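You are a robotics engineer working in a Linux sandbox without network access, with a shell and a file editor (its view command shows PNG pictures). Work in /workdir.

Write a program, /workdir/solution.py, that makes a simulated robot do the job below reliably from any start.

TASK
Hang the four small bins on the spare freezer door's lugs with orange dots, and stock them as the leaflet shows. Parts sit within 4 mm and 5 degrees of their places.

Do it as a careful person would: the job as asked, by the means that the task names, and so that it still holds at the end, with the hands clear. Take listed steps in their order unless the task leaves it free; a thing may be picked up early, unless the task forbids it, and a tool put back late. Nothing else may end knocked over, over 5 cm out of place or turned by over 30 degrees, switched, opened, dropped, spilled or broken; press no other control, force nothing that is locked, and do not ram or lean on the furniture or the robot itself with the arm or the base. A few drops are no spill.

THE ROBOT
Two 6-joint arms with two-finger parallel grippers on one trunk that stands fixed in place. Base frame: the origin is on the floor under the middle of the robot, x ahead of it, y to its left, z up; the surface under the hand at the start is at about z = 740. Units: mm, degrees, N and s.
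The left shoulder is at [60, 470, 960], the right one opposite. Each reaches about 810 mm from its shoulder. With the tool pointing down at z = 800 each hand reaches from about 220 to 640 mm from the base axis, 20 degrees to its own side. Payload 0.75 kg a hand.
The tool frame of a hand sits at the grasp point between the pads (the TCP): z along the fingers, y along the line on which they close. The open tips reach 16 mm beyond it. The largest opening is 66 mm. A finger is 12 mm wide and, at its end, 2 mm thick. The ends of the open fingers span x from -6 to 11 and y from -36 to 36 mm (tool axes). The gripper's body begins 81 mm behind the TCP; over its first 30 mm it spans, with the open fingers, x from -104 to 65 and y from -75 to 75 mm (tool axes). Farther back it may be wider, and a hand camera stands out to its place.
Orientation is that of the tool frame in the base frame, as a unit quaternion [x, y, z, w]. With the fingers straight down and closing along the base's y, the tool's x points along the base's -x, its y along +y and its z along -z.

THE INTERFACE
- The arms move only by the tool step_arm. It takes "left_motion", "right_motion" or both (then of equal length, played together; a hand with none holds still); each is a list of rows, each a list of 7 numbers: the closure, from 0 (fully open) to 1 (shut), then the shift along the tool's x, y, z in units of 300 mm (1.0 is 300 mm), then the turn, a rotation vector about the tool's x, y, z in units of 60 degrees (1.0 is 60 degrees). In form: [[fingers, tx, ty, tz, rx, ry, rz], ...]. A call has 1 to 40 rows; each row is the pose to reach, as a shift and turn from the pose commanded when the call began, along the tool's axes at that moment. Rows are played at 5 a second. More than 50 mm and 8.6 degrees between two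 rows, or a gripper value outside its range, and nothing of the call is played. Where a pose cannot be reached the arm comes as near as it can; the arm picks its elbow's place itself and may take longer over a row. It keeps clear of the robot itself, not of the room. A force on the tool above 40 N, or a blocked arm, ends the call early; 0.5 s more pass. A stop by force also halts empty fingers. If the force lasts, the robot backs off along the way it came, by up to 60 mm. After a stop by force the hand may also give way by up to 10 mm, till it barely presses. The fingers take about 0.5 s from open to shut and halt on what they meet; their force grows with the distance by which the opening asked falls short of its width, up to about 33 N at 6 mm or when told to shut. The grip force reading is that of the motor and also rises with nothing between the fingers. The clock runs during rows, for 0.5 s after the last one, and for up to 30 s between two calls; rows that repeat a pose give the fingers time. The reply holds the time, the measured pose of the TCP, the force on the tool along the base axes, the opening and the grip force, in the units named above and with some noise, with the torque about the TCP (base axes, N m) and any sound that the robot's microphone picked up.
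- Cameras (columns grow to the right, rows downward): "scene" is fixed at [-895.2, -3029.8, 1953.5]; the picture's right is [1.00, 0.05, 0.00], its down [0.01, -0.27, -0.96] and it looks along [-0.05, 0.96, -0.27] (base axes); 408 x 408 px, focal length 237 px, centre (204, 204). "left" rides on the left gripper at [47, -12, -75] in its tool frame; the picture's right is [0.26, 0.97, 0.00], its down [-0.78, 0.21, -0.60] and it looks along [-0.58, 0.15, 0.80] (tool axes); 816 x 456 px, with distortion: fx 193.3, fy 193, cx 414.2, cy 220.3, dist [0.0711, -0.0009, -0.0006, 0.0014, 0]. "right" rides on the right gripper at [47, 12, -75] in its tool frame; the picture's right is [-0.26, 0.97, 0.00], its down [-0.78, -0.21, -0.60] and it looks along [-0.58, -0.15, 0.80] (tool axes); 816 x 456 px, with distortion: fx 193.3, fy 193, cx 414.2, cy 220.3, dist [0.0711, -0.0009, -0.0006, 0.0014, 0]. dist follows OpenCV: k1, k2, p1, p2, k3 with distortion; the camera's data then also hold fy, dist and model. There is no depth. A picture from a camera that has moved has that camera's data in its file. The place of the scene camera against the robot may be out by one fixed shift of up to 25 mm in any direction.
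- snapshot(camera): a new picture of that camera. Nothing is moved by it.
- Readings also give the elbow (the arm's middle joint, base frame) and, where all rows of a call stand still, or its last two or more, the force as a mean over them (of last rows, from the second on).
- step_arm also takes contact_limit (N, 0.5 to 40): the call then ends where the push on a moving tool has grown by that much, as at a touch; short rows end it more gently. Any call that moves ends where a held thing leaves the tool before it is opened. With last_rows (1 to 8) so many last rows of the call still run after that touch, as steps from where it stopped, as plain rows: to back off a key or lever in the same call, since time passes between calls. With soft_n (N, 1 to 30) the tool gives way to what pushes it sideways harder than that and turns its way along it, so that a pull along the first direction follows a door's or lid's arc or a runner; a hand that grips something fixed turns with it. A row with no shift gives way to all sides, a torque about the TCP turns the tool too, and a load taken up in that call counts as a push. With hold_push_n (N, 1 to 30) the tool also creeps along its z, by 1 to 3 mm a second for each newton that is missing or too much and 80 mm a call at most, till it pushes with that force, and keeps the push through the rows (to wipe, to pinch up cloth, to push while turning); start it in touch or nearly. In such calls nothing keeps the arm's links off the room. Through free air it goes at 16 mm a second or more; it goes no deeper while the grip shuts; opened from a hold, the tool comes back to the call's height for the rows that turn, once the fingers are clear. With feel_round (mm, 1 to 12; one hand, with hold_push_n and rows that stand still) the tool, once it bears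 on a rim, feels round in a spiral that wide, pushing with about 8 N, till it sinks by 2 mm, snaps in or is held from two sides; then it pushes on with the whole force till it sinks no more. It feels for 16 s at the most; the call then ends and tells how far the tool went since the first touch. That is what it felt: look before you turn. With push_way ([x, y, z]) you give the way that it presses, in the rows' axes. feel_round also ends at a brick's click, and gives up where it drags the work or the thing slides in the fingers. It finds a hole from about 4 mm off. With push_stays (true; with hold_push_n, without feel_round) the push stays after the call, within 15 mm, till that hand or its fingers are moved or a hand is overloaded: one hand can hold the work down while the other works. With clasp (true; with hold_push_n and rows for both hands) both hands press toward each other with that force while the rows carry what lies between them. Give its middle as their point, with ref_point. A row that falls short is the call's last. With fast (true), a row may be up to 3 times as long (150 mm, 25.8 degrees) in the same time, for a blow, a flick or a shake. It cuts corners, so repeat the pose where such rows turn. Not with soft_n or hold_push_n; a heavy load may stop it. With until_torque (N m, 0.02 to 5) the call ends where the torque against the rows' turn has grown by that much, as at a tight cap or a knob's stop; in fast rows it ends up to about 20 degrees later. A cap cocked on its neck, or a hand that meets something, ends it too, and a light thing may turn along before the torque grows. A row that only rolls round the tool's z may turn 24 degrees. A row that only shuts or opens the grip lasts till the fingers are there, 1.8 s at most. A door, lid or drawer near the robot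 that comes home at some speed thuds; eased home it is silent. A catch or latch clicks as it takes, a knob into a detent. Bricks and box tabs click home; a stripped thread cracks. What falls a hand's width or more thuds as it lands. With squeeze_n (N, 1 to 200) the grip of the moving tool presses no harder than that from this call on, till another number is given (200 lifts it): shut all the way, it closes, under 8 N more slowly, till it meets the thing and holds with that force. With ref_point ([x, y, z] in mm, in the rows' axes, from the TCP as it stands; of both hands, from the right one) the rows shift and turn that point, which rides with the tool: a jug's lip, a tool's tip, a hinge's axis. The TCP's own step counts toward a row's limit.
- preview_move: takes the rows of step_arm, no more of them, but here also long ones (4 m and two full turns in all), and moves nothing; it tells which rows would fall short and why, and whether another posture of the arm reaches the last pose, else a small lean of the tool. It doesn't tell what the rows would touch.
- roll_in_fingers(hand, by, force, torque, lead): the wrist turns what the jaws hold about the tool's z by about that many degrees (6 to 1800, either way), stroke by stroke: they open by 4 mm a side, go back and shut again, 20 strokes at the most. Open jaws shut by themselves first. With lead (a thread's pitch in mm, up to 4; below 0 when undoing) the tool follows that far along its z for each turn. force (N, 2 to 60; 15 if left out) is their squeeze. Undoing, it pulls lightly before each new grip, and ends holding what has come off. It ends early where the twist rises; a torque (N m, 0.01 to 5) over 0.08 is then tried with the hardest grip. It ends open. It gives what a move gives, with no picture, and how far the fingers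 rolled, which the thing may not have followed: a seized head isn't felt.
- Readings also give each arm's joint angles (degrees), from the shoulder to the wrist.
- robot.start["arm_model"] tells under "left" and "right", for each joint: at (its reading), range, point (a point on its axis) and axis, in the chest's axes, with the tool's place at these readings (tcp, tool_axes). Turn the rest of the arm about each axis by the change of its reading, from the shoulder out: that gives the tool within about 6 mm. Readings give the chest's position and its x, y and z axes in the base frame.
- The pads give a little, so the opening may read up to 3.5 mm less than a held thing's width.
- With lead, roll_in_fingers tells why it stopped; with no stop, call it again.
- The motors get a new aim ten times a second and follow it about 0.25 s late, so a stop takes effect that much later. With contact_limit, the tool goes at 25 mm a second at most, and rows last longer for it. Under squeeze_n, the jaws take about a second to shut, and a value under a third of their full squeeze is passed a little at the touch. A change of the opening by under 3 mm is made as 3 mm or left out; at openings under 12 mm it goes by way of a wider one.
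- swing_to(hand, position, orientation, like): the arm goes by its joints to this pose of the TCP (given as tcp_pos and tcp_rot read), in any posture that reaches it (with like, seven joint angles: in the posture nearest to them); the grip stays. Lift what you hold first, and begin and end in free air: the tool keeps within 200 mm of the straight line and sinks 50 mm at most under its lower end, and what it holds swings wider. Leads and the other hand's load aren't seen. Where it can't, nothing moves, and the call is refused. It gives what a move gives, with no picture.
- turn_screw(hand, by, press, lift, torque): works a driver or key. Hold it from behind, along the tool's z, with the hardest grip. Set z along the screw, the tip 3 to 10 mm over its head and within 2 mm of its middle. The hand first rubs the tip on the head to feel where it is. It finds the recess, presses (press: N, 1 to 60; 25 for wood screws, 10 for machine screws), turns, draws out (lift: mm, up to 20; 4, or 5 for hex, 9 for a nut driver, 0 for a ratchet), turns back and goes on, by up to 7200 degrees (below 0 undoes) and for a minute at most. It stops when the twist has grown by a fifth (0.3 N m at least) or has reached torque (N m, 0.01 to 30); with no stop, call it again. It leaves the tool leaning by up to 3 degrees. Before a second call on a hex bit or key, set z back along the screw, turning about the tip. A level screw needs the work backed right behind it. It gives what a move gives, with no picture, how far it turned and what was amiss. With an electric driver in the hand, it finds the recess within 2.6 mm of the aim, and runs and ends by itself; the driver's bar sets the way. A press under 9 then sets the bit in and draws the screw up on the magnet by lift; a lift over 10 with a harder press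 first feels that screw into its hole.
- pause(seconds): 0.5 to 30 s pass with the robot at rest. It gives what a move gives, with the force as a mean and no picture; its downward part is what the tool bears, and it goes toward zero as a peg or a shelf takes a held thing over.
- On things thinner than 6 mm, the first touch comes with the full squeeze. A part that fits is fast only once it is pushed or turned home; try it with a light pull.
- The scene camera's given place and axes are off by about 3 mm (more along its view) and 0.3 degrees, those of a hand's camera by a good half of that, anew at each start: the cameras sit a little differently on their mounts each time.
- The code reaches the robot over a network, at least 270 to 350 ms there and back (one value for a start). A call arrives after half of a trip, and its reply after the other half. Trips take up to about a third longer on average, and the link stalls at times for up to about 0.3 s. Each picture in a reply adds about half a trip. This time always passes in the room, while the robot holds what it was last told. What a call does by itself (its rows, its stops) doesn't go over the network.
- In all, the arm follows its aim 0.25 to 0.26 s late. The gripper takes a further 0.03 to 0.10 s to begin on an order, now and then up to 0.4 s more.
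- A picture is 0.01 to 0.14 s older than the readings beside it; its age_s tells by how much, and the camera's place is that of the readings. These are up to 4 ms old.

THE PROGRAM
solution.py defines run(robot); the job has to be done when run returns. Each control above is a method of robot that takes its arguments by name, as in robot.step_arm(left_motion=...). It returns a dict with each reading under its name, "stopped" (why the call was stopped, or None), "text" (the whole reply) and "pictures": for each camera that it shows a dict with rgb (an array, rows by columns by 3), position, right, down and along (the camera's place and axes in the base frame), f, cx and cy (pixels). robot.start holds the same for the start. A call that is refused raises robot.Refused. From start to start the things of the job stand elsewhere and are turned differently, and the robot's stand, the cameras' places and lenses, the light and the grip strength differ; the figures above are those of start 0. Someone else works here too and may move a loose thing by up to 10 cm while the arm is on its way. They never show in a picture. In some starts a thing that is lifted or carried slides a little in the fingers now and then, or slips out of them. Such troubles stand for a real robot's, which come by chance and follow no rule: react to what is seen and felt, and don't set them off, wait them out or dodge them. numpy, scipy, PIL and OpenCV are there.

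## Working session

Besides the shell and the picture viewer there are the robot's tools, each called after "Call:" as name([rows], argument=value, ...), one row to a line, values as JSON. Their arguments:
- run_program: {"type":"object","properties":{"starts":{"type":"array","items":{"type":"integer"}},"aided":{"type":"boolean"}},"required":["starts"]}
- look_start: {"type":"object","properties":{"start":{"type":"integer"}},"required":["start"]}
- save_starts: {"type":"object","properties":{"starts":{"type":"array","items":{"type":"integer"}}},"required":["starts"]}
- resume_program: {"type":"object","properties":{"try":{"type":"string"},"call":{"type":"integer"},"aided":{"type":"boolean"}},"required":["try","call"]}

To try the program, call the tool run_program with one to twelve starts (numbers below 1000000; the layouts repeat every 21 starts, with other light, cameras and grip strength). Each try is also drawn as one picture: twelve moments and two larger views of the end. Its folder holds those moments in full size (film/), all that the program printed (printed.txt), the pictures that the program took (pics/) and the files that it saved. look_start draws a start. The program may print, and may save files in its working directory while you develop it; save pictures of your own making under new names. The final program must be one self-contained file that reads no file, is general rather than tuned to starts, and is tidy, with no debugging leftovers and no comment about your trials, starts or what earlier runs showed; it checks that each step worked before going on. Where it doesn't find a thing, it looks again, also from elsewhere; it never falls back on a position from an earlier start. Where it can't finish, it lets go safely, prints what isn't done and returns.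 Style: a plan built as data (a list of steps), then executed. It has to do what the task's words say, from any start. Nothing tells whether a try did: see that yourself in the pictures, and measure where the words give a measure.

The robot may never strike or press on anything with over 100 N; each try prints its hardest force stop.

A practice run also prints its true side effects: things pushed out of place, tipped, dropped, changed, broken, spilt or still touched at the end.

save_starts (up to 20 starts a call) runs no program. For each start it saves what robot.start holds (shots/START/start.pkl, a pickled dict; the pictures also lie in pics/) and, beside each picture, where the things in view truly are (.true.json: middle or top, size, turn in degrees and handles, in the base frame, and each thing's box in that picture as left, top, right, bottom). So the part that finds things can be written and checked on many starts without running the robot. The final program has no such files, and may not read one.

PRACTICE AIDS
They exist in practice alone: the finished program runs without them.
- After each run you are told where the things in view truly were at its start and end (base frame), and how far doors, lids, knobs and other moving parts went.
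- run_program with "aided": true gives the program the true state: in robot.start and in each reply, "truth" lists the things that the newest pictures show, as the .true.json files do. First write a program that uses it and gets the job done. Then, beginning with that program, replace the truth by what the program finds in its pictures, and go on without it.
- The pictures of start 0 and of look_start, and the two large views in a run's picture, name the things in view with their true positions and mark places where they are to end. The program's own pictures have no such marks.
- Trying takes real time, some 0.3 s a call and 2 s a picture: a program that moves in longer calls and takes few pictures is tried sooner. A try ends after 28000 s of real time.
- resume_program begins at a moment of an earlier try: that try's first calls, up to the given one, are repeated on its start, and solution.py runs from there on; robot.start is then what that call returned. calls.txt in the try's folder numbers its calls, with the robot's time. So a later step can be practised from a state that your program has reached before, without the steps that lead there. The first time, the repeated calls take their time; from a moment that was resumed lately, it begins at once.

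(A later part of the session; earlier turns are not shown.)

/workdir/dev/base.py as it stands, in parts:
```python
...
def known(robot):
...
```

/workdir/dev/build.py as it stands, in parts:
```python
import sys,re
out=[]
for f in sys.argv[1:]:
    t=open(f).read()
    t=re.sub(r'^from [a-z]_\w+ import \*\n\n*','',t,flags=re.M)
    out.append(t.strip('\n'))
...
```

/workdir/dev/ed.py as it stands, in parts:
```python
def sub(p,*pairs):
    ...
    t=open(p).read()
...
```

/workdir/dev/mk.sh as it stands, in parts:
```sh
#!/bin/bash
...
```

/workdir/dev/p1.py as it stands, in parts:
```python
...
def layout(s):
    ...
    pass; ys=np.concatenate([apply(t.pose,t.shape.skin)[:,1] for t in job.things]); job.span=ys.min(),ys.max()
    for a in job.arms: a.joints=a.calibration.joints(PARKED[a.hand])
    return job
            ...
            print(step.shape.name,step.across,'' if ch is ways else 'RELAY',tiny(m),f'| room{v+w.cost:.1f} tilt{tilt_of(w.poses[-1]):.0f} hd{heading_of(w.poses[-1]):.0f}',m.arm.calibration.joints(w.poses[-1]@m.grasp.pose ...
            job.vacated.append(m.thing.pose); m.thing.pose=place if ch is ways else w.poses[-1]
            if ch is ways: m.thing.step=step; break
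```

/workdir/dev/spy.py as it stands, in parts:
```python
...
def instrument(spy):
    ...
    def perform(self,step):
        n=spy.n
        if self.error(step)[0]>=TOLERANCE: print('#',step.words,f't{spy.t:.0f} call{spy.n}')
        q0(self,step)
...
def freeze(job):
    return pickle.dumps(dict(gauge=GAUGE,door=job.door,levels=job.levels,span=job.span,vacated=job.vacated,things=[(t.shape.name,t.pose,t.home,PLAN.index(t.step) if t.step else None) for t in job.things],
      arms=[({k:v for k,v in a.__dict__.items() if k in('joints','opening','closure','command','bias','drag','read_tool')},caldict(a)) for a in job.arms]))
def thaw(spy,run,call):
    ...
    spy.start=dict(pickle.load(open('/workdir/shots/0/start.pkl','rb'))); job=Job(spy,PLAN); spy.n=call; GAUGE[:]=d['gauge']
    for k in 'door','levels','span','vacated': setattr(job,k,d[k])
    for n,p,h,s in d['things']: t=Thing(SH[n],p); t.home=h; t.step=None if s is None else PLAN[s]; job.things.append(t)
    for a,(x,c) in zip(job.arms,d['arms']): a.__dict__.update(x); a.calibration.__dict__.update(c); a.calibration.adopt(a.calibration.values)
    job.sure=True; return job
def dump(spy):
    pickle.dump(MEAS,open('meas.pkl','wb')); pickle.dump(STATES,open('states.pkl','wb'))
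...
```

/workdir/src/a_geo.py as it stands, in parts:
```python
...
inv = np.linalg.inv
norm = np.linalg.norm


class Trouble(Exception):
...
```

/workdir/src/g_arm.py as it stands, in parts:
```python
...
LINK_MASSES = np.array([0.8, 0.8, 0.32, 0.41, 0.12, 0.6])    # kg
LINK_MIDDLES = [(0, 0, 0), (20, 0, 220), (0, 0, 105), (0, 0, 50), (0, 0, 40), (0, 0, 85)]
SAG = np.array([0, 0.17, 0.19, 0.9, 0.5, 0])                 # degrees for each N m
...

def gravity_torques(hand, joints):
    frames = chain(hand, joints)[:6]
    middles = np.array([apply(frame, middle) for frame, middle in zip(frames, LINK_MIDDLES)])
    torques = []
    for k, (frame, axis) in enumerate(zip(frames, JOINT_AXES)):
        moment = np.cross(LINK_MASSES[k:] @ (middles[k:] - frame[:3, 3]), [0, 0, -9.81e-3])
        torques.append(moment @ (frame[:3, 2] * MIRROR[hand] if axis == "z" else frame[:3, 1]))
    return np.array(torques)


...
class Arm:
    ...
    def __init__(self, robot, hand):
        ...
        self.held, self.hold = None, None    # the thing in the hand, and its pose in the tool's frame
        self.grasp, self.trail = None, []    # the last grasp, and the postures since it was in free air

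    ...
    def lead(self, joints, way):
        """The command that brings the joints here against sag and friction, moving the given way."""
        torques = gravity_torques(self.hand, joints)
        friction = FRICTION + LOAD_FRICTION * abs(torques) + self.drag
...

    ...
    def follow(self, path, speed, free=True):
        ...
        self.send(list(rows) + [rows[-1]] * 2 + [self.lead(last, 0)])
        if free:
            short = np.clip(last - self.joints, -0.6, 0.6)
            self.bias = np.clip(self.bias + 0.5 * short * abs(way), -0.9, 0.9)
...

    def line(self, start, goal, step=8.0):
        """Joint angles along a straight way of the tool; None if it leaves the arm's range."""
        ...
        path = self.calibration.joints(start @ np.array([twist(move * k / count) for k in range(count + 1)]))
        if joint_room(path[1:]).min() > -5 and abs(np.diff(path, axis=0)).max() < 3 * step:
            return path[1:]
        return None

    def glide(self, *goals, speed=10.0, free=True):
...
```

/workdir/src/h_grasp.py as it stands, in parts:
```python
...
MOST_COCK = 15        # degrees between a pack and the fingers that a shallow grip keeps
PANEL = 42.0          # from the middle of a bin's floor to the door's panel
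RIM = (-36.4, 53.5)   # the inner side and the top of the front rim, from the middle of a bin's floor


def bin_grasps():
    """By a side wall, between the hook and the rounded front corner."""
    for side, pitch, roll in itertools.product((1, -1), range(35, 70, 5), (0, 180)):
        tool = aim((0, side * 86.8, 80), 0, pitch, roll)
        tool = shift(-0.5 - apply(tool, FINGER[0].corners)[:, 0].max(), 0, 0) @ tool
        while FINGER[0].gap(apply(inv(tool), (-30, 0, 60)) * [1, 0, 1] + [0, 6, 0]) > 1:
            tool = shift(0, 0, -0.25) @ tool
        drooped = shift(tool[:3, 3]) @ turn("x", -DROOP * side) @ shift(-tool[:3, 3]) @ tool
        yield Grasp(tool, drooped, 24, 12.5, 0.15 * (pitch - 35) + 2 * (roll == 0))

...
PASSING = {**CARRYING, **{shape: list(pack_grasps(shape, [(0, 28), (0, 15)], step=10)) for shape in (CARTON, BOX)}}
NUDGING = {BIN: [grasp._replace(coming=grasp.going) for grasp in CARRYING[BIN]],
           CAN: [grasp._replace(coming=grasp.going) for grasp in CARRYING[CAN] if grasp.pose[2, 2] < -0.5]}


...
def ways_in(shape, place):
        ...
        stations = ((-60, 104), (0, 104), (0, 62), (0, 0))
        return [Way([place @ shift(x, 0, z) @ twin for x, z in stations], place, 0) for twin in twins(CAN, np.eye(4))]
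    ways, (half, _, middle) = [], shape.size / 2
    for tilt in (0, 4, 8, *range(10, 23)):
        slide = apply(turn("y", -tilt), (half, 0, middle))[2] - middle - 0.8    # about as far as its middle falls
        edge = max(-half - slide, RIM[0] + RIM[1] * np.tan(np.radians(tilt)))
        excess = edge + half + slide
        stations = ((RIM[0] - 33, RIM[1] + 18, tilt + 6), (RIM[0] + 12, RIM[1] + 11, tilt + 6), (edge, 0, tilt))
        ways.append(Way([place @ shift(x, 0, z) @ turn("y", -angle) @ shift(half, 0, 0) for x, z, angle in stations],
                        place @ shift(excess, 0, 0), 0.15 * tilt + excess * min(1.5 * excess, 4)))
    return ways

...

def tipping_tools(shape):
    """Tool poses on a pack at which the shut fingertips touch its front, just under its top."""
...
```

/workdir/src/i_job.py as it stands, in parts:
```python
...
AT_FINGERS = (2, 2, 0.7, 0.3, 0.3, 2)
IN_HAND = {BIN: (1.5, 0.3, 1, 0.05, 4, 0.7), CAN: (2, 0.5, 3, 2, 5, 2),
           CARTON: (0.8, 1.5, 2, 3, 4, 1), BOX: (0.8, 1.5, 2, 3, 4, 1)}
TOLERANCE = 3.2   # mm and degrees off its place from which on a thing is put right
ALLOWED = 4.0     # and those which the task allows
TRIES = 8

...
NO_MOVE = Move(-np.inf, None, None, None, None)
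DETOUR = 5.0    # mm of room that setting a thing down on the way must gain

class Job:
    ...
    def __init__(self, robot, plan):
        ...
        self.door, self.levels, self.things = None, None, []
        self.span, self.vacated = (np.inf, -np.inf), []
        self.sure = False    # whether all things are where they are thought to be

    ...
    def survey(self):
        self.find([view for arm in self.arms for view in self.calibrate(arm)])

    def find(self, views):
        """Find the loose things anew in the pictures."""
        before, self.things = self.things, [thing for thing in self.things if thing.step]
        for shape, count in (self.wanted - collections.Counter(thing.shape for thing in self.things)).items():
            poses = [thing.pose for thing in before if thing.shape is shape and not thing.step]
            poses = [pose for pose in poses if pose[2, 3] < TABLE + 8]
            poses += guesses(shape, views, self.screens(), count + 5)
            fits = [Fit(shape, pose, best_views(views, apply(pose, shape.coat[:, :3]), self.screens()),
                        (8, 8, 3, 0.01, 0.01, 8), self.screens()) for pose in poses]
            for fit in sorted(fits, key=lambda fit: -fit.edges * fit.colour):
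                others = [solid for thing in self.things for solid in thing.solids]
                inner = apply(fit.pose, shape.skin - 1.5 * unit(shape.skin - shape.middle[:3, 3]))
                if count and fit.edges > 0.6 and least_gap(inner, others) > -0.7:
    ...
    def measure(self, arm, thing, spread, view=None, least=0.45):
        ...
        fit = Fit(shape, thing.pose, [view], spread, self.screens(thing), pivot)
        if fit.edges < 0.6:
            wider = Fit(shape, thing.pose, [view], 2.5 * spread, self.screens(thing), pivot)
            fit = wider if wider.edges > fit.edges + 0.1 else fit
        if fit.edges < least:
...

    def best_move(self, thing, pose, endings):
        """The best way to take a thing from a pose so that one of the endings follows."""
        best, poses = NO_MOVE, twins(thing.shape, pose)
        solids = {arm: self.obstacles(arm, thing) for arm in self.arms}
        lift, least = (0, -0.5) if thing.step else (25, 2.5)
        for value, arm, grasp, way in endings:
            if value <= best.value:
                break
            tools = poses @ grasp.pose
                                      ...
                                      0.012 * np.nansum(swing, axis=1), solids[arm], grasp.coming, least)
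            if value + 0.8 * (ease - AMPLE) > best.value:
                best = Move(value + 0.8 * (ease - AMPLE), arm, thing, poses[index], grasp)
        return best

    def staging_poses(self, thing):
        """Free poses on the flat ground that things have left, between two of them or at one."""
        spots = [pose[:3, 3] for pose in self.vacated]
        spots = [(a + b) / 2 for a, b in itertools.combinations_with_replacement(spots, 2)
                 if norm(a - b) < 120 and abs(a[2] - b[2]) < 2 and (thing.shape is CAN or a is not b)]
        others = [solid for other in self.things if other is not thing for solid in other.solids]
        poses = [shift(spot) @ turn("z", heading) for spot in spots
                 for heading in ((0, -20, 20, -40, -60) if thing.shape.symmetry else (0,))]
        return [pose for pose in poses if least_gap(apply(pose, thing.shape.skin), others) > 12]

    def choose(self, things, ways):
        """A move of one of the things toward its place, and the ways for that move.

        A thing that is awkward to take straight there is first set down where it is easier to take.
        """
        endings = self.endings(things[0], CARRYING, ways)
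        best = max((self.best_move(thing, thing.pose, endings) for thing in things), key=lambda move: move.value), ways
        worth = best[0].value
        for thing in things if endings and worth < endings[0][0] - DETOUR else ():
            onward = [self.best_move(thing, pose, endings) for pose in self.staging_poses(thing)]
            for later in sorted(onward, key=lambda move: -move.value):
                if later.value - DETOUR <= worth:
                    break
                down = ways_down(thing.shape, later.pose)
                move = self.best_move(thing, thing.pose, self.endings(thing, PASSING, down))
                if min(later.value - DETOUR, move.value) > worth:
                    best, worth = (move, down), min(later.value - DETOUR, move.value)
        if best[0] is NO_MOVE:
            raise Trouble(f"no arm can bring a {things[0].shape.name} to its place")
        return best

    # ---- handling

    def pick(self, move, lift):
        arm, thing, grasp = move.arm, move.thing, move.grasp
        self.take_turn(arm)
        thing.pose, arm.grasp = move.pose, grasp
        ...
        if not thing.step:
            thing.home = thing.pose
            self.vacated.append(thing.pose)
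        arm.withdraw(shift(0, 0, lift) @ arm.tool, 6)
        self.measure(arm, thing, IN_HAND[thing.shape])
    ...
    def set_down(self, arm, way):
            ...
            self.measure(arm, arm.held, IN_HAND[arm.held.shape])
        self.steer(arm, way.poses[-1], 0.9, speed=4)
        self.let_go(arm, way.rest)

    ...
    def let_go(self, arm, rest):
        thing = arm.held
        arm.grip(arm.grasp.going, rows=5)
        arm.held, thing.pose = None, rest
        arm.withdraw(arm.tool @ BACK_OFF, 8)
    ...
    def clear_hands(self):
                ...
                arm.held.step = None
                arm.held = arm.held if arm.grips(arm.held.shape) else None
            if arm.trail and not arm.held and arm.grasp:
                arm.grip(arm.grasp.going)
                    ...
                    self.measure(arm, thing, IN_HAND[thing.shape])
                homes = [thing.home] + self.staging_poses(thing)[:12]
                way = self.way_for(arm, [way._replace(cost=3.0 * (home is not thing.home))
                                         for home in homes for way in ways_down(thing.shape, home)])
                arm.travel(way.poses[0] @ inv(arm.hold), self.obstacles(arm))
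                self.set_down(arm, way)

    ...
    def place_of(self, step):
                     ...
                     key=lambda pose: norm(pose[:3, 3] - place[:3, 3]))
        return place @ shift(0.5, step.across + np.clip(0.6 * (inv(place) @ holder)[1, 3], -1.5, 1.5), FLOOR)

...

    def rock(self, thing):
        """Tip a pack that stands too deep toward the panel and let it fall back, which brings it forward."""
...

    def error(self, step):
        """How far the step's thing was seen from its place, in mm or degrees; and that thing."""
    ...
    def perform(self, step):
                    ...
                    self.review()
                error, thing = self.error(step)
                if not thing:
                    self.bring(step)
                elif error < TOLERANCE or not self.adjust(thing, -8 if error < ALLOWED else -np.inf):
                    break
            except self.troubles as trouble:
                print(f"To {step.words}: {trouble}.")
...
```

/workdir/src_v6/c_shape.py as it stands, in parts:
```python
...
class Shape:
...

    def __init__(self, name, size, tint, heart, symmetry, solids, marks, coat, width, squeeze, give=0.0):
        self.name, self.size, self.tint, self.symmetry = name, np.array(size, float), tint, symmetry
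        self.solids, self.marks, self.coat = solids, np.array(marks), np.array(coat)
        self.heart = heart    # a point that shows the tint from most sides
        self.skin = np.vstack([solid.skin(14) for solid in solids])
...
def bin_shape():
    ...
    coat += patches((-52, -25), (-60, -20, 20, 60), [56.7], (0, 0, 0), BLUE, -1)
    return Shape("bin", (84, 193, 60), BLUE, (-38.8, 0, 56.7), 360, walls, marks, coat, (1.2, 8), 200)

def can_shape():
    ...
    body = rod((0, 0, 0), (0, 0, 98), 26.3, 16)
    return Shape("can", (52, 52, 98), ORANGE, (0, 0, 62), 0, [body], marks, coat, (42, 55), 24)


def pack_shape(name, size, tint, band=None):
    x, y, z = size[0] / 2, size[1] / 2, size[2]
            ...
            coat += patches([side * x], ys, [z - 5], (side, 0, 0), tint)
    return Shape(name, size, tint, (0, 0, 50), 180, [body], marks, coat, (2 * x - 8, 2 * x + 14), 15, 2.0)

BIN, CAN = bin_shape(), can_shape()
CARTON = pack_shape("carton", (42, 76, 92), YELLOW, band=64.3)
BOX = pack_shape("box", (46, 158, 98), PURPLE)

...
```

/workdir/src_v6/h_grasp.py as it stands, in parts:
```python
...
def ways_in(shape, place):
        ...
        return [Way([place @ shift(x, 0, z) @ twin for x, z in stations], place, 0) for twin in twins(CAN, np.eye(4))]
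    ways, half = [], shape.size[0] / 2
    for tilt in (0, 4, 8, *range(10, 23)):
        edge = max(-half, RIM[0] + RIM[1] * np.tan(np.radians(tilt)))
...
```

```bash
cd /workdir; rm -rf src_v7; cp -r src src_v7; cd dev; cat > e5.py <<'E'
from ed import sub
sub('c_shape.py',
 ('def __init__(self, name, size, tint, heart, symmetry, solids, marks, coat, width, squeeze, give=0.0):',
  'def __init__(self, name, size, weight, tint, heart, symmetry, solids, marks, coat, width, squeeze, give=0.0):'),
 ("        self.heart = heart ","        self.weight = weight    # N\n        self.heart = heart "),
 ('Shape("bin", (84, 193, 60), BLUE','Shape("bin", (84, 193, 60), 1.0, BLUE'),
 ('Shape("can", (52, 52, 98), ORANGE','Shape("can", (52, 52, 98), 2.0, ORANGE'),
 ('def pack_shape(name, size, tint, band=None):','def pack_shape(name, size, weight, tint, band=None):'),
 ('Shape(name, size, tint, (0, 0, 50)','Shape(name, size, weight, tint, (0, 0, 50)'),
 ('(42, 76, 92), YELLOW','(42, 76, 92), 2.0, YELLOW'),('(46, 158, 98), PURPLE','(46, 158, 98), 5.0, PURPLE'))
sub('g_arm.py',
 ('''def gravity_torques(hand, joints):
    frames = chain(hand, joints)[:6]
    middles = np.array([apply(frame, middle) for frame, middle in zip(frames, LINK_MIDDLES)])
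    torques = []
    for k, (frame, axis) in enumerate(zip(frames, JOINT_AXES)):
        moment = np.cross(LINK_MASSES[k:] @ (middles[k:] - frame[:3, 3]), [0, 0, -9.81e-3])
''','''def gravity_torques(hand, joints, load):
    frames, weights = chain(hand, joints), np.r_[9.81 * LINK_MASSES, load]
    middles = np.array([apply(frame, middle) for frame, middle in zip(frames, LINK_MIDDLES)])
    torques = []
    for k, (frame, axis) in enumerate(zip(frames, JOINT_AXES)):
        moment = np.cross(weights[k:] @ (middles[k:] - frame[:3, 3]), [0, 0, -1e-3])
'''),
 ('(0, 0, 40), (0, 0, 85)]','(0, 0, 40), (0, 0, 85), (0, 0, 0)]'),
 ('gravity_torques(self.hand, joints)','gravity_torques(self.hand, joints, self.load)'),
 ("        self.grasp, self.trail = None, [] ","        self.load = 0.0    # the weight (N) that the hand bears\n        self.grasp, self.trail = None, [] "),
 ('''        if joint_room(path[1:]).min() > -5 and abs(np.diff(path, axis=0)).max() < 3 * step:
            return path[1:]
        return None
''','''        reached = joint_room(path) > -5
        if reached[-1] and abs(np.diff(path[reached], axis=0)).max(initial=0) < 3 * step:
            return path[1:][reached[1:]]
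        return None
'''))
sub('h_grasp.py',
 ('''    """By a side wall, between the hook and the rounded front corner."""
    for side, pitch, roll in itertools.product((1, -1), range(35, 70, 5), (0, 180)):
        tool = aim((0, side * 86.8, 80), 0, pitch, roll)
        tool = shift(-0.5 - apply(tool, FINGER[0].corners)[:, 0].max(), 0, 0) @ tool
        while FINGER[0].gap(apply(inv(tool), (-30, 0, 60)) * [1, 0, 1] + [0, 6, 0]) > 1:
''','''    """By a side wall, between the hook and the front rim. The flatter the hand, the less room is spared."""
    for side, pitch, roll in itertools.product((1, -1), (35, 40, 45, 50, 52.5, 55, 57.5, 60, 65), (0, 180)):
        back, front = np.interp(pitch, (40, 55), (-0.5, 4)), np.interp(pitch, (40, 55), (-30, -37))
        tool = aim((0, side * 86.8, 80), 0, pitch, roll)
        tool = shift(back - apply(tool, FINGER[0].corners)[:, 0].max(), 0, 0) @ tool
        while FINGER[0].gap(apply(inv(tool), (front, 0, 60)) * [1, 0, 1] + [0, 6, 0]) > 1:
'''),
 ('24, 12.5, 0.15 * (pitch - 35) + 2 * (roll == 0))','24, 12.5, 0.15 * (pitch - 35) + 0.3 * max(pitch - 50, 0) + 2 * (roll == 0))'),
 ('''NUDGING = {BIN: [grasp._replace(coming=grasp.going) for grasp in CARRYING[BIN]],
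           CAN: [grasp._replace(coming=grasp.going) for grasp in CARRYING[CAN] if grasp.pose[2, 2] < -0.5]}
''','''UNHOOKING = {BIN: [grasp._replace(coming=grasp.going) for grasp in CARRYING[BIN]]}
'''),
 ("PANEL = 42.0          # from the middle of a bin's floor to the door's panel\n",""),
 ("RIM = (-36.4, 53.5)   # the inner side and the top of the front rim, from the middle of a bin's floor\n",
  "RIM = (-35.9, 53.5)   # the inner side and the top of the front rim, from the middle of a bin's floor\n"
  "LEAN = 2.0            # mm by which a can's middle comes forward on a bin's sloping floor\n"
  "SKID = {CARTON: 0.17, BOX: -0.35}    # mm that a pack skids inward as it stands up, for each degree\n"),
 ("place @ shift(x, 0, z) @ twin for x, z in stations], place, 0) for twin in twins(CAN, np.eye(4))]",
  "place @ shift(x + LEAN, 0, z) @ twin for x, z in stations], place, 0)\n                for twin in twins(CAN, np.eye(4))]"),
 ('''    ways, (half, _, middle) = [], shape.size / 2
''','''    ways, half = [], shape.size[0] / 2
'''),
 ('''        slide = apply(turn("y", -tilt), (half, 0, middle))[2] - middle - 0.8    # about as far as its middle falls
        edge = max(-half - slide, RIM[0] + RIM[1] * np.tan(np.radians(tilt)))
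        excess = edge + half + slide
''','''        edge = max(-half - SKID[shape] * tilt, RIM[0] + RIM[1] * np.tan(np.radians(tilt)))
        excess = edge + half + SKID[shape] * tilt
'''))
t=open('/workdir/src/h_grasp.py').read()
t=t[:t.index('def tipping_tools')]+'''def shoves(shape, way):
    """Ways for the shut fingertips to shove a thing, by its top edge, along a level direction in its frame.

    Each is the tool's pose at the touch, how far before the touch it comes down, and the cost.
    The steeper the finger stands where it touches, the less its height matters.
    """
    edge = shape.size[2] * UP - way * (shape.skin @ way).max()
    for heading, pitch, roll in itertools.product(range(-50, 51, 10), range(30, 65, 5), (0, 90, 180, -90)):
        turned = aim((0, 0, 0), heading, pitch, roll)
        tips = apply(turned, SHUT_TIPS)
        heights, reaches = tips[:, 2] - tips[:, 2].min(), tips @ way
        for depth in 6, 12:
            touch = np.where(heights < depth, reaches, -np.inf).argmax()
            slope = np.ptp([reaches[heights < depth + more].max() for more in (-3, 3)]) / 6
            tool = shift(edge - tips[touch] + (heights[touch] - depth) * UP) @ turned
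            for gap in 3, 0, -3:
                yield tool, gap, 3 * slope + (3 - gap) * max(2 - slope, 0.5)
'''
open('/workdir/src/h_grasp.py','w').write(t)
sub('a_geo.py',("norm = np.linalg.norm\n","norm = np.linalg.norm\nUP = np.array([0.0, 0, 1])\n"))
t=open('/workdir/src/b_solid.py').read()
t+='''

SHUT_TIPS = np.vstack([apply(pose, spaced(a, b, 0.7, ends=True))
                       for pose in finger_poses(0) for a, b, _, _ in FINGER[0].edges()])
'''
open('/workdir/src/b_solid.py','w').write(t)
t=open('/workdir/src/i_job.py').read()
a,b=t.index('    def rock(self'),t.index('    def error(self')
t=t[:a]+'''    def shove(self, thing):
        """Shove a thing that stands in a bin toward its place; a pack goes square to one of its faces."""
        def miss():
            return (inv(thing.pose @ thing.shape.middle) @ self.place_of(thing.step) @ thing.shape.middle)[:3, 3]

        def stations(tool, gap):
            """At the end, over it, before the thing, and over that."""
            strokes = np.outer([miss() @ way, miss() @ way - 2, -gap, -gap], way) + np.outer([0, 20, 0, 20], UP)
            return thing.pose @ np.array([shift(stroke) for stroke in strokes]) @ tool

        way = miss() * [1, 1, 0]
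        way = unit(way * (abs(way) == abs(way).max()) if thing.shape.symmetry else way)
        options = list(shoves(thing.shape, way))
        runs = np.array([stations(tool, gap)[[2, 0, 1, 3]] for tool, gap, _ in options])
        runs, costs = np.concatenate([runs, runs[:, 2:] @ BACK_OFF], axis=1), np.array([cost for *_, cost in options])
        _, index, arm = max(((*arm.easiest(runs, costs, self.obstacles(arm, thing), 0, 0.5), arm)
                             for arm in self.arms), key=lambda choice: choice[0])
        if index is None:
            return False
        self.take_turn(arm)
        arm.grasp = None
        arm.grip(0)
        arm.travel(runs[index, -1], self.obstacles(arm))
        if self.measure(arm, thing, ON_DOOR) < 3 and miss() @ way > 1.5:
            end, above, before, over = stations(*options[index][:2])
            for goal in over, before, end:
                arm.glide(goal, speed=10 if goal is over else 3, free=goal is over)
                arm.settle(goal, PADS, heights=1)
            arm.glide(above, speed=5)
            arm.withdraw(above @ BACK_OFF, 10)
            self.measure(arm, thing, ON_DOOR)
        return True

    def rehang(self, thing):
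        """Lift a bin that hangs badly off its lugs and hang it again, unless it is stocked."""
        place = self.place_of(thing.step)
        if any(other is not thing and norm(other.pose[:3, 3] - place[:3, 3]) < 80 for other in self.things):
            return False
        move = self.best_move(thing, [thing.pose], self.endings(thing, UNHOOKING, [Way([place], place, 0)]))
        if move is not NO_MOVE:
            self.pick(move, RAISED + place[2, 3] - thing.pose[2, 3])
            self.hang(move.arm, place)
        return move is not NO_MOVE

'''+t[b:]
a,b=t.index('    def staging_poses'),t.index('    # ---- handling')
t=t[:a]+'''    def staging_poses(self, thing):
        """Free poses on the flat ground that things have stood on."""
        others = [solid for other in self.things if other is not thing for solid in other.solids]
        turns = turn("z", (0, -20, 20, -40, -60) if thing.shape.symmetry else (0,))
        poses = []
        for ground, height in self.grounds:
            xs, ys, _ = map(np.arange, ground.corners.min(axis=0), ground.corners.max(axis=0), (14, 24, 1))
            poses += [pose for x, y in itertools.product(xs, ys) for pose in shift(x, y, height) @ turns
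                      if ground.gap(apply(pose, thing.shape.skin)).max() < 3
                      and least_gap(apply(pose, thing.shape.skin), others, 13) > 12]
        return poses

    def choose(self, things, ways):
        """A move of one of the things toward its place, and the ways for that move.

        A thing that is awkward to take straight there is first set down where it is easier to take.
        """
        endings = self.endings(things[0], CARRYING, ways)
        best = max((self.best_move(thing, [thing.pose], endings) for thing in things), key=lambda move: move.value)
        worth, chosen = best.value, ways
        for thing in things if endings and worth < endings[0][0] - DETOUR else ():
            poses = self.staging_poses(thing)
            for _ in range(4):
                later = self.best_move(thing, poses, endings, worth + DETOUR) if poses else NO_MOVE
                if later is NO_MOVE:
                    break
                down = ways_down(thing.shape, later.pose)
                move = self.best_move(thing, [thing.pose], self.endings(thing, PASSING, down), worth)
                if move is not NO_MOVE:
                    best, worth, chosen = move, min(later.value - DETOUR, move.value), down
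                poses = [pose for pose in poses if thing.shape.apart(pose, later.pose) > 50]
        if best is NO_MOVE:
            raise Trouble(f"no arm can bring a {things[0].shape.name} to its place")
        return best, chosen

'''+t[b:]
open('/workdir/src/i_job.py','w').write(t)
sub('i_job.py',
 ('''    def best_move(self, thing, pose, endings):
        """The best way to take a thing from a pose so that one of the endings follows."""
        best, poses = NO_MOVE, twins(thing.shape, pose)
''','''    def best_move(self, thing, poses, endings, worth=-np.inf):
        """The best move, if it beats that worth, that takes a thing from one of the poses to one of the endings."""
        best, poses = NO_MOVE, np.vstack([twins(thing.shape, pose) for pose in poses])
'''),
 ("            if value <= best.value:\n","            if value <= worth:\n"),
 ('''            if value + 0.8 * (ease - AMPLE) > best.value:
                best = Move(value + 0.8 * (ease - AMPLE), arm, thing, poses[index], grasp)
''','''            if value + 0.8 * (ease - AMPLE) > worth:
                worth = value + 0.8 * (ease - AMPLE)
                best = Move(worth, arm, thing, poses[index], grasp)
'''),
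 ("        self.span, self.vacated = (np.inf, -np.inf), []\n","        self.span, self.grounds = (np.inf, -np.inf), []\n"),
 ('''        self.find([view for arm in self.arms for view in self.calibrate(arm)])
''','''        self.find([view for arm in self.arms for view in self.calibrate(arm)])
        if not self.sure:
            self.review()
        self.note_grounds()

    def note_grounds(self):
        """Take the ground under and between the bins, and that of the goods, to be flat: its outline and height."""
        for shapes in [BIN], [CAN, CARTON, BOX]:
            things = [thing for thing in self.things if thing.shape in shapes]
            height = np.median([thing.pose[2, 3] for thing in things] or TABLE)
            points = [apply(thing.pose, thing.shape.skin) * [1, 1, 0] + z * UP
                      for thing in things if abs(thing.pose[2, 3] - height) < 2 for z in (TABLE - 9, TABLE + 120)]
            self.grounds += [(Solid(np.vstack(points)), height)] if points else []
'''),
 ('''            thing.home = thing.pose
            self.vacated.append(thing.pose)
''','''            thing.home = thing.pose
        arm.load = thing.shape.weight
'''),
 ('''        self.steer(arm, way.poses[-1], 0.9, speed=4)
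''','''        self.steer(arm, way.poses[-1], 0.9, speed=4)
'''),
 ('''        thing = arm.held
        arm.grip(arm.grasp.going, rows=5)
''','''        thing, arm.load = arm.held, 0.0
        arm.follow([arm.joints], 5, free=False)
        arm.grip(arm.grasp.going, rows=5)
'''),
 ('''                arm.held = arm.held if arm.grips(arm.held.shape) else None
''','''                if not arm.grips(arm.held.shape):
                    arm.held, arm.load = None, 0.0
'''),
 ('''                homes = [thing.home] + self.staging_poses(thing)[:12]
                way = self.way_for(arm, [way._replace(cost=3.0 * (home is not thing.home))
                                         for home in homes for way in ways_down(thing.shape, home)])
''','''                way = self.way_for(arm, [
                    way._replace(cost=0.01 * norm(pose[:3, 3] - thing.pose[:3, 3]) + 5 * (pose is thing.home))
                    for pose in [thing.home] + self.staging_poses(thing) for way in ways_down(thing.shape, pose)])
'''),
 ("        if fit.edges < 0.6:\n","        if fit.edges < 0.6 or shape.apart(thing.pose, fit.pose) > 3:\n"),
 ("fit.edges + 0.1 else fit","fit.edges + 0.06 else fit"),
 ("BIN: (1.5, 0.3, 1, 0.05, 4, 0.7)","BIN: (1.5, 0.3, 1.2, 0.8, 4, 0.7)"),
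 ("place @ shift(0.5, step.across","place @ shift(0, step.across"),
 ('''TOLERANCE = 3.2   # mm and degrees off its place from which on a thing is put right
ALLOWED = 4.0     # and those which the task allows
''','''ALLOWED = 4.0     # mm and degrees that a thing may be off its place
TOLERANCE = 2.4   # mm across the floor from which on goods are shoved nearer
'''),
 ('''                error, thing = self.error(step)
                if not thing:
                    self.bring(step)
                elif error < TOLERANCE or not self.adjust(thing, -8 if error < ALLOWED else -np.inf):
                    break
''','''                error, thing = self.error(step)
                if not thing:
                    self.bring(step)
                elif not (error > ALLOWED and self.rehang(thing) if step.shape is BIN else self.shove(thing)):
                    break
'''),
 ('''        way = miss() * [1, 1, 0]
''','''        way = miss() * [1, 1, 0]
        if norm(way) < TOLERANCE:
            return False
'''))
sub('spy.py',("vacated=job.vacated","grounds=[(g.corners,h) for g,h in job.grounds]"),("for k in 'door','levels','span','vacated': setattr(job,k,d[k])","job.grounds=[(Solid(c),h) for c,h in d.get('grounds',[])]\n    for k in 'door','levels','span': setattr(job,k,d[k])"),
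 ("job.sure=True\n    return spy,job","job.sure=True; job.note_grounds()\n    return spy,job"),("self.error(step)[0]>=TOLERANCE","self.error(step)[0]>=9")) if False else None
sub('/workdir/dev/spy.py',("vacated=job.vacated","grounds=[(g.corners,h) for g,h in job.grounds]"),("for k in 'door','levels','span','vacated': setattr(job,k,d[k])","job.grounds=[(Solid(c),h) for c,h in d.get('grounds',[])]\n    for k in 'door','levels','span': setattr(job,k,d[k])"),
 ("job.sure=True\n    return spy,job","job.sure=True; job.note_grounds()\n    return spy,job"),("self.error(step)[0]>=TOLERANCE","self.error(step)[0]>=9"))
sub('/workdir/dev/p1.py',("job.vacated.append(m.thing.pose); ",""),("    for a in job.arms: a.joints","    job.note_grounds()\n    for a in job.arms: a.joints"))
E
python3 e5.py && time python3 p1.py 0 17 | cut -c1-170
```

```text
start 0 10
bin 0  l v-5.8 from[503. 239.] hd0 tcp[-17. -87.  59.] z[ 0.6  0.  -0.8] x[0.8 0.  0.6] | room-4.8 tilt0 hd0 [  37   49   60  -29   46 -127] 0.1s
bin 0 RELAY l v11.1 from[397. 239.] hd0 tcp[-17. -87.  59.] z[ 0.6  0.  -0.8] x[0.8 0.  0.6] | room12.0 tilt0 hd20 [ 49  40  88 -46  48 -81] 0.6s
bin 0  l v-5.5 from[467. 238.] hd20 tcp[-18.  87.  61.] z[ 0.6  0.  -0.8] x[0.8 0.  0.6] | room-2.8 tilt0 hd0 [  42   50   51  -33   52 -124] 0.1s
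can 56.5  l v10.1 from[399.  35.] hd-5 tcp[-4.  0. 85.] z[ 0.7  0.  -0.7] x[-0.7  0.  -0.7] | room12.0 tilt0 hd35 [ 31  43  69 -50  58  90] 2.0s
can 0  l v-0.9 from[399. -49.] hd-10 tcp[-7.  0. 83.] z[ 0.9  0.  -0.4] x[-0.4  0.  -0.9] | room1.3 tilt0 hd35 [ 40  53  63 -72  67 109] 1.7s
can -56.5  l v-4.7 from[ 410. -142.] hd-69 tcp[ -3.   0. 102.] z[ 0.6  0.  -0.8] x[-0.8  0.  -0.6] | room1.7 tilt0 hd-50 [ 23  41  68  29  38 -45] 0.9s
carton 42 RELAY r v9.2 from[ 399. -233.] hd3 tcp[-0.  6. 94.] z[ 0.   0.2 -1. ] x[-0.  -1.  -0.2] | room12.0 tilt0 hd0 [ 48  39  74   8  59 -45] 3.8s
carton 42  l v-0.1 from[401. -59.] hd0 tcp[ -4. -14.  97.] z[ 0.3 -0.3 -0.9] x[ 0.1  1.  -0.3] | room9.1 tilt14 hd0 [ 40  55  32  -5  60 -53] 3.0s
carton -42 RELAY r v11.7 from[ 475. -233.] hd-14 tcp[-0. -2. 80.] z[ 0.  0. -1.] x[-0. -1. -0.] | room12.0 tilt0 hd0 [ 44  36  82   0  62 -46] 3.1s
carton -42  l v0.4 from[ 415. -131.] hd0 tcp[-4. 13. 97.] z[ 0.2 -0.6 -0.7] x[ 0.2  0.8 -0.6] | room10.6 tilt14 hd0 [ 38  58  31  22  46 -72] 2.7s
bin 0 RELAY l v0.3 from[503. 451.] hd0 tcp[-12. -87.  61.] z[ 0.6  0.  -0.8] x[-0.8  0.  -0.6] | room12.0 tilt0 hd20 [ 50  41  89 -53  49 106] 0.8s
bin 0  l v-3.7 from[467. 238.] hd20 tcp[-18.  87.  61.] z[ 0.6  0.  -0.8] x[0.8 0.  0.6] | room-0.8 tilt0 hd0 [  21   19   79  -19   46 -151] 0.1s
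bin 0 RELAY l v6.1 from[397. 451.] hd0 tcp[-17. -87.  59.] z[ 0.6  0.  -0.8] x[0.8 0.  0.6] | room12.0 tilt0 hd0 [ 46  35  98 -52  32 -92] 0.5s
bin 0  l v-10.5 from[495. 238.] hd0 tcp[-14.  87.  60.] z[ 0.8  0.  -0.6] x[0.6 0.  0.8] | room-2.8 tilt0 hd0 [  44   42   40  -41   60 -128] 0.1s
box 0  l v4.9 from[499. -35.] hd2 tcp[ -3.  -1. 102.] z[ 0.2 -0.5 -0.9] x[ 0.1  0.9 -0.4] | room12.0 tilt17 hd0 [ 19  24  61  20  60 -83] 2.4s
start 17 10
bin 0  l v-5.8 from[503. 239.] hd0 tcp[-17. -87.  59.] z[ 0.6  0.  -0.8] x[0.8 0.  0.6] | room-4.8 tilt0 hd0 [  37   49   60  -29   46 -127] 0.1s
bin 0 RELAY l v11.1 from[397. 239.] hd0 tcp[-17. -87.  59.] z[ 0.6  0.  -0.8] x[0.8 0.  0.6] | room12.0 tilt0 hd20 [ 49  40  88 -46  48 -81] 0.6s
bin 0  l v-5.5 from[467. 238.] hd20 tcp[-18.  87.  61.] z[ 0.6  0.  -0.8] x[0.8 0.  0.6] | room-2.8 tilt0 hd0 [  42   50   51  -33   52 -124] 0.1s
can 56.5  l v10.1 from[399.  35.] hd-5 tcp[-4.  0. 85.] z[ 0.7  0.  -0.7] x[-0.7  0.  -0.7] | room12.0 tilt0 hd35 [ 31  43  69 -50  58  90] 2.2s
can 0  l v-0.9 from[399. -49.] hd-10 tcp[-7.  0. 83.] z[ 0.9  0.  -0.4] x[-0.4  0.  -0.9] | room1.3 tilt0 hd35 [ 40  53  63 -72  67 109] 1.8s
can -56.5  l v-3.7 from[ 399. -133.] hd-75 tcp[ -3.   0. 102.] z[ 0.6  0.  -0.8] x[-0.8  0.  -0.6] | room1.7 tilt0 hd-50 [ 23  41  68  29  38 -45] 0.9s
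carton 42 RELAY r v1.2 from[ 462. -307.] hd90 tcp[-0. -1. 93.] z[ 0.   0.2 -1. ] x[-0.   1.   0.2] | room12.0 tilt0 hd0 [ 48  39  75   8  59 135] 3.9s
carton 42  l v-0.1 from[401. -54.] hd0 tcp[ -4. -14.  97.] z[ 0.3 -0.3 -0.9] x[ 0.1  1.  -0.3] | room9.1 tilt14 hd0 [ 40  55  32  -5  60 -53] 2.9s
carton -42 RELAY r v11.1 from[ 427. -227.] hd30 tcp[-0. -2. 80.] z[ 0.  0. -1.] x[-0. -1. -0.] | room12.0 tilt0 hd0 [ 44  37  81   0  62 -46] 3.1s
carton -42  l v0.4 from[ 415. -126.] hd0 tcp[-4. 13. 97.] z[ 0.2 -0.6 -0.7] x[ 0.2  0.8 -0.6] | room10.6 tilt14 hd0 [ 38  58  31  22  46 -72] 2.7s
bin 0 RELAY l v0.3 from[503. 451.] hd0 tcp[-12. -87.  61.] z[ 0.6  0.  -0.8] x[-0.8  0.  -0.6] | room12.0 tilt0 hd20 [ 50  41  89 -53  49 106] 0.8s
bin 0  l v-3.7 from[467. 238.] hd20 tcp[-18.  87.  61.] z[ 0.6  0.  -0.8] x[0.8 0.  0.6] | room-0.8 tilt0 hd0 [  21   19   79  -19   46 -151] 0.1s
bin 0 RELAY l v6.1 from[397. 451.] hd0 tcp[-17. -87.  59.] z[ 0.6  0.  -0.8] x[0.8 0.  0.6] | room12.0 tilt0 hd0 [ 46  35  98 -52  32 -92] 0.5s
bin 0  l v-10.5 from[495. 238.] hd0 tcp[-14.  87.  60.] z[ 0.8  0.  -0.6] x[0.6 0.  0.8] | room-2.8 tilt0 hd0 [  44   42   40  -41   60 -128] 0.0s
box 0  l v4.9 from[499. -35.] hd2 tcp[ -3.  -1. 102.] z[ 0.2 -0.5 -0.9] x[ 0.1  0.9 -0.4] | room12.0 tilt17 hd0 [ 19  24  61  20  60 -83] 2.4s
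real	0m44.954s
user	0m45.040s
sys	0m0.041s
```

```bash
cd /workdir/dev; cat > e6.py <<'E'
from ed import sub
sub('i_job.py',
 ("DETOUR = 5.0    # mm of room that setting a thing down on the way must gain","DETOUR = {BIN: 8.5, CAN: 5, CARTON: 4, BOX: 4}    # mm of room that setting it down on the way must gain"),
 ("        worth, chosen = best.value, ways\n","        worth, chosen, detour = best.value, ways, DETOUR[things[0].shape]\n"),
 ("endings[0][0] - DETOUR else","endings[0][0] - detour else"),("worth + DETOUR)","worth + detour)"),
 ('''                if move is not NO_MOVE:
                    best, worth, chosen = move, min(later.value - DETOUR, move.value), down
''','''                both = min(later.value - detour, move.value) - 0.1 * (AMPLE - move.value)
                if both > worth:
                    best, worth, chosen = move, both, down
'''))
sub('h_grasp.py',("0.15 * tilt + excess * min(1.5 * excess, 4)))","\n                        0.15 * tilt + 0.5 * max(tilt - 13, 0) + excess * min(1.5 * excess, 4)))"),("place @ shift(excess, 0, 0), \n","place @ shift(excess, 0, 0),\n"))
E
python3 e6.py; cat > ex13.py <<'E'
def run(robot):
    spy,job=known_job(robot); s=known(robot)[2]
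    if s in (3,6): CARRYING[BIN][:]=[g for g in CARRYING[BIN] if g.pose[2,2]<-0.75 or g.pose[2,0]<0]
    p0=Job.place_of; off=[0,0]
    Job.place_of=lambda self,step: p0(self,step)@shift(*(off if step.shape is not BIN else (0,0)),0)
    try:
        for i in ([8,7,9] if s<10 else [1,5,6] if s<15 else [0,2,3]):
            off[:]=0,0; job.perform(PLAN[i])
            if i in (9,5,6,3):
                for o in ((7,0),(0,0),(-5,0))+(((0,4),) if i!=3 else ())+((0,0),):
                    off[:]=o; print('## offset',o,'want',job.place_of(PLAN[i])[:2,3]); job.perform(PLAN[i])
    except Exception: print(traceback.format_exc())
    print('end',spy.t); dump(spy)
import traceback
E
cat >> spy.py <<'E'
_e0=Arm.easiest
def _easy(self,runs,costs,solids,opening,least):
    import sys
    r=_e0(self,runs,costs,solids,opening,least)
    if opening==0 and r[1] is not None: print('  shove',self.hand,f'v{r[0]:.1f} cost{costs[r[1]]:.1f} z',runs[r[1],0,:3,2].round(2),'x',runs[r[1],0,:3,0].round(1),'stroke',runs[r[1],1,:3,3]-runs[r[1],0,:3,3])
    return r
Arm.easiest=_easy
E
./mk.sh base.py spy.py ex13.py; cat > p11.py <<'E'
from p1 import *
job=layout(0)
for i in range(10):
    st=PLAN[i]; th=[t for t in job.things if t.shape is st.shape and not t.step][0]; th.step=st; th.pose=job.place_of(st)
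    if st.shape is BIN: continue
    for o in (7,0),(4,0),(-5,0),(0,4),(0,-4):
        th.pose=job.place_of(st)@shift(*o,0); res=[]
        e0=Arm.easiest
        def ee(self,runs,costs,*a):
            r=e0(self,runs,costs,*a)
            if r[1] is not None: res.append(f'{self.hand[0]} v{r[0]:.1f} c{costs[r[1]]:.1f} z{runs[r[1],0,:3,2].round(2)} x{runs[r[1],0,:3,0].round(1)} s{norm(runs[r[1],1,:3,3]-runs[r[1],0,:3,3]):.0f}')
            return -np.inf,None
        Arm.easiest=ee; t=time.time(); job.shove(th); Arm.easiest=e0
        print(st.shape.name,st.across,o,*res,f'{time.time()-t:.1f}s')
    th.pose=job.place_of(st)
E
python3 p11.py
```

```text
can 56.5 (7, 0) 1.1s
can 56.5 (4, 0) 1.1s
can 56.5 (-5, 0) l v12.0 c0.0 z[ 0.5  0.1 -0.9] x[-0.2  1.  -0. ] s8 0.2s
can 56.5 (0, 4) l v-4.7 c0.1 z[ 0.8 -0.4 -0.5] x[ 0.4 -0.2  0.9] s7 1.1s
can 56.5 (0, -4) l v12.0 c0.0 z[ 0.7  0.4 -0.6] x[0.6 0.3 0.8] s7 0.2s
can 0 (7, 0) 1.0s
can 0 (4, 0) 1.0s
can 0 (-5, 0) l v12.0 c0.0 z[ 0.4 -0.4 -0.8] x[ 0.8  0.6 -0. ] s8 0.2s
can 0 (0, 4) 1.1s
can 0 (0, -4) l v12.0 c0.0 z[ 0.8  0.3 -0.5] x[-0.3  0.9 -0. ] s7 0.2s
can -56.5 (7, 0) 0.9s
can -56.5 (4, 0) 0.9s
can -56.5 (-5, 0) l v12.0 c0.0 z[ 0.5 -0.2 -0.9] x[ 0.3  0.9 -0. ] s8 0.2s
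can -56.5 (0, 4) 1.0s
can -56.5 (0, -4) l v-4.1 c0.6 z[ 0.8  0.3 -0.5] x[-0.5 -0.2 -0.9] s7 1.0s
carton 42 (7, 0) 0.3s
carton 42 (4, 0) l v-14.7 c8.4 z[ 0.8 -0.1 -0.6] x[-0.6  0.1 -0.8] s1 0.3s
carton 42 (-5, 0) l v12.0 c0.0 z[ 0.7 -0.1 -0.7] x[-0.7  0.1 -0.7] s8 r v11.7 c0.0 z[ 0.8  0.4 -0.5] x[-0.5  0.9 -0. ] s8 0.2s
carton 42 (0, 4) l v-1.3 c0.7 z[ 0.8 -0.3 -0.6] x[-0.5  0.2 -0.8] s7 0.7s
carton 42 (0, -4) l v5.8 c5.4 z[ 0.8 -0.3 -0.5] x[-0.5  0.2 -0.9] s7 r v11.9 c0.1 z[ 0.7  0.4 -0.6] x[0.5 0.3 0.8] s7 0.2s
carton -42 (7, 0) 0.3s
carton -42 (4, 0) 0.3s
carton -42 (-5, 0) l v12.0 c0.0 z[ 0.7 -0.4 -0.6] x[-0.5 -0.9 -0. ] s8 r v12.0 c0.0 z[ 0.7  0.2 -0.7] x[-0.7 -0.2 -0.7] s8 0.2s
carton -42 (0, 4) 0.4s
carton -42 (0, -4) r v-0.0 c0.6 z[ 0.8  0.3 -0.5] x[-0.5 -0.2 -0.9] s7 0.6s
box 0 (7, 0) 0.6s
box 0 (4, 0) 0.6s
box 0 (-5, 0) l v12.0 c0.0 z[ 0.3 -0.4 -0.9] x[ 0.8  0.6 -0. ] s8 0.2s
box 0 (0, 4) l v1.9 c0.1 z[ 0.8 -0.4 -0.5] x[-0.4  0.2 -0.9] s7 0.8s
box 0 (0, -4) l v-7.1 c6.0 z[ 0.8  0.1 -0.5] x[-0.2  1.  -0. ] s4 0.5s
```

```bash
cd /workdir/dev; cat > e7.py <<'E'
from ed import sub
t=open('/workdir/src/h_grasp.py').read()
t=t[:t.index('def shoves')]+'''def fingertip(heading, pitch, roll):
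    """Tool pose at which the lowest point of the shut fingers lies at the origin."""
    tool = aim((0, 0, 0), heading, pitch, roll)
    return shift(-min(apply(tool, hand_skin(0)[:2 * len(FINGER_SKIN)]), key=lambda point: point[2])) @ tool


# Tool poses for pressing on a thing's top, each with its cost.
PRESSES = [(fingertip(heading, pitch, roll), 0.05 * pitch + 1.5 * (roll != 180)) for heading, pitch, roll
           in itertools.product(range(-50, 51, 10), range(20, 65, 5), (0, 90, 180, -90))]
'''
open('/workdir/src/h_grasp.py','w').write(t)
t=open('/workdir/src/b_solid.py').read()
open('/workdir/src/b_solid.py','w').write(t[:t.index('\n\nSHUT_TIPS')])
t=open('/workdir/src/i_job.py').read()
a,b=t.index('    def shove(self'),t.index('    def rehang(self')
t=t[:a]+'''    def drag(self, thing):
        """Press a fingertip on a thing that stands off its place in a bin, and drag it there."""
        def miss():
            return (self.place_of(thing.step) - thing.pose) @ thing.shape.middle[:, 3] @ np.eye(4, 3) * [1, 1, 0]

        def spot(height):
            """Behind the middle of its top, so that it does not tip."""
            return shift(apply(thing.pose, thing.shape.size[2] * UP) - 11 * unit(miss()) + height * UP)

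        if norm(miss()) < TOLERANCE:
            return False
        tools, costs = map(np.array, zip(*PRESSES))
        runs = np.stack([spot(9) @ tools, shift(miss()) @ spot(9) @ tools, spot(9) @ tools @ BACK_OFF], axis=1)
        _, index, arm = max(((*arm.easiest(runs, costs, self.obstacles(arm), 0, 5), arm) for arm in self.arms),
                            key=lambda choice: choice[0])
        if index is None:
            return False
        self.take_turn(arm)
        arm.grasp = None
        arm.grip(0)
        arm.travel(runs[index, -1], self.obstacles(arm))
        self.measure(arm, thing, ON_DOOR)
        if norm(miss()) > 0.6 * TOLERANCE:
            arm.glide(spot(9) @ tools[index])
            arm.settle(spot(9) @ tools[index], PADS, 1.5)
            arm.glide(spot(-1) @ tools[index], speed=4, free=False)
            arm.bear(-4 - thing.shape.weight)
            goal = shift(miss()) @ arm.tool
            arm.glide(goal, speed=2)
            arm.settle(goal, PADS, 0.8, tries=3)
            arm.bear(0)
            arm.glide(shift(12 * UP) @ arm.tool, speed=4)
            arm.withdraw(arm.tool @ BACK_OFF, 10)
            self.measure(arm, thing, ON_DOOR)
        return True

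'''+t[b:]
open('/workdir/src/i_job.py','w').write(t)
sub('i_job.py',("self.shove(thing)","self.drag(thing)"),("are shoved nearer","are dragged nearer"),
 ('''        thing, arm.load = arm.held, 0.0
        arm.follow([arm.joints], 5, free=False)
''','''        thing = arm.held
        arm.bear(0)
'''),
 ('''                if not arm.grips(arm.held.shape):
                    arm.held, arm.load = None, 0.0
''','''                arm.held = arm.held if arm.grips(arm.held.shape) else None
            arm.load = arm.held.shape.weight if arm.held else 0.0
'''),
 ("(self.place_of(thing.step) - thing.pose) @ thing.shape.middle[:, 3] @ np.eye(4, 3) * [1, 1, 0]","((self.place_of(thing.step) - thing.pose) @ thing.shape.middle)[:3, 3] * [1, 1, 0]"))
sub('g_arm.py',("        if free:\n","        if free and self.load >= 0:\n"),
 ('''    def line(self, start''','''    def bear(self, load):
        """Stay in place and take up a weight; a negative one presses down."""
        self.load = load
        self.follow([self.joints], 4, free=False)

    def line(self, start'''))
E
python3 e7.py; python3 p11.py | sed 's/ s[0-9]* / /g'; ./mk.sh base.py spy.py ex13.py
```

```text
Traceback (most recent call last):
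  File "/workdir/dev/p11.py", line 13, in <module>
    Arm.easiest=ee; t=time.time(); job.shove(th); Arm.easiest=e0
                                   ^^^^^^^^^
AttributeError: 'Job' object has no attribute 'shove'
```

```bash
cd /workdir/dev; sed -i 's/job.shove/job.drag/; s/for o in (7,0),(4,0),(-5,0),(0,4),(0,-4)/for o in (9,0),(-5,0),(0,4)/' p11.py; python3 p11.py | sed 's/ s[0-9]* / /g'
```

```text
can 56.5 (9, 0) l v6.8 c2.2 z[ 0.7  0.2 -0.7] x[0.7 0.2 0.7] 0.2s
can 56.5 (-5, 0) l v7.5 c1.5 z[ 0.4  0.3 -0.9] x[0.7 0.6 0.5] 0.2s
can 56.5 (0, 4) l v7.0 c2.0 z[ 0.6  0.2 -0.8] x[0.7 0.3 0.6] 0.2s
can 0 (9, 0) l v7.3 c1.8 z[ 0.6  0.1 -0.8] x[0.8 0.1 0.6] 0.2s
can 0 (-5, 0) l v8.0 c1.0 z[ 0.3  0.  -0.9] x[0.9 0.  0.3] 0.2s
can 0 (0, 4) l v7.8 c1.2 z[ 0.4  0.  -0.9] x[0.9 0.  0.4] 0.2s
can -56.5 (9, 0) l v6.7 c2.2 z[ 0.5 -0.5 -0.7] x[ 0.5 -0.5  0.7] 0.1s
can -56.5 (-5, 0) l v7.5 c1.5 z[ 0.3 -0.4 -0.9] x[ 0.6 -0.7  0.5] 0.1s
can -56.5 (0, 4) l v7.7 c1.2 z[ 0.4  0.  -0.9] x[0.9 0.  0.4] 0.1s
carton 42 (9, 0) l v6.3 c2.5 z[ 0.8 -0.1 -0.6] x[ 0.6 -0.1  0.8] 0.0s
carton 42 (-5, 0) l v7.0 c2.0 z[ 0.6 -0.2 -0.8] x[ 0.7 -0.3  0.6] r v5.1 c3.0 z[ 0.8  0.4 -0.5] x[0.4 0.2 0.9] 0.1s
carton 42 (0, 4) l v6.5 c2.5 z[ 0.8 -0.1 -0.6] x[ 0.6 -0.1  0.8] r v-0.7 c3.0 z[ 0.6  0.7 -0.5] x[0.3 0.4 0.9] 0.1s
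carton -42 (9, 0) l v2.5 c3.0 z[ 0.8 -0.4 -0.5] x[ 0.4 -0.2  0.9] r v6.2 c2.8 z[ 0.8  0.3 -0.6] x[0.5 0.2 0.8] 0.0s
carton -42 (-5, 0) l v5.9 c2.8 z[ 0.7 -0.4 -0.6] x[ 0.5 -0.3  0.8] r v6.8 c2.2 z[ 0.7  0.2 -0.7] x[0.7 0.2 0.7] 0.1s
carton -42 (0, 4) l v5.9 c2.8 z[ 0.7 -0.4 -0.6] x[ 0.5 -0.3  0.8] r v6.5 c2.5 z[ 0.7  0.3 -0.6] x[0.6 0.2 0.8] 0.1s
box 0 (9, 0) l v6.5 c2.5 z[ 0.8  0.  -0.6] x[0.6 0.  0.8] 0.1s
box 0 (-5, 0) l v7.2 c1.8 z[ 0.6  0.1 -0.8] x[0.8 0.1 0.6] 0.1s
box 0 (0, 4) l v7.0 c2.0 z[ 0.6  0.  -0.8] x[0.8 0.  0.6] 0.1s
```

```bash
cd /workdir/dev; ./mk.sh base.py spy.py ex13.py
```

```text
(no output)
```

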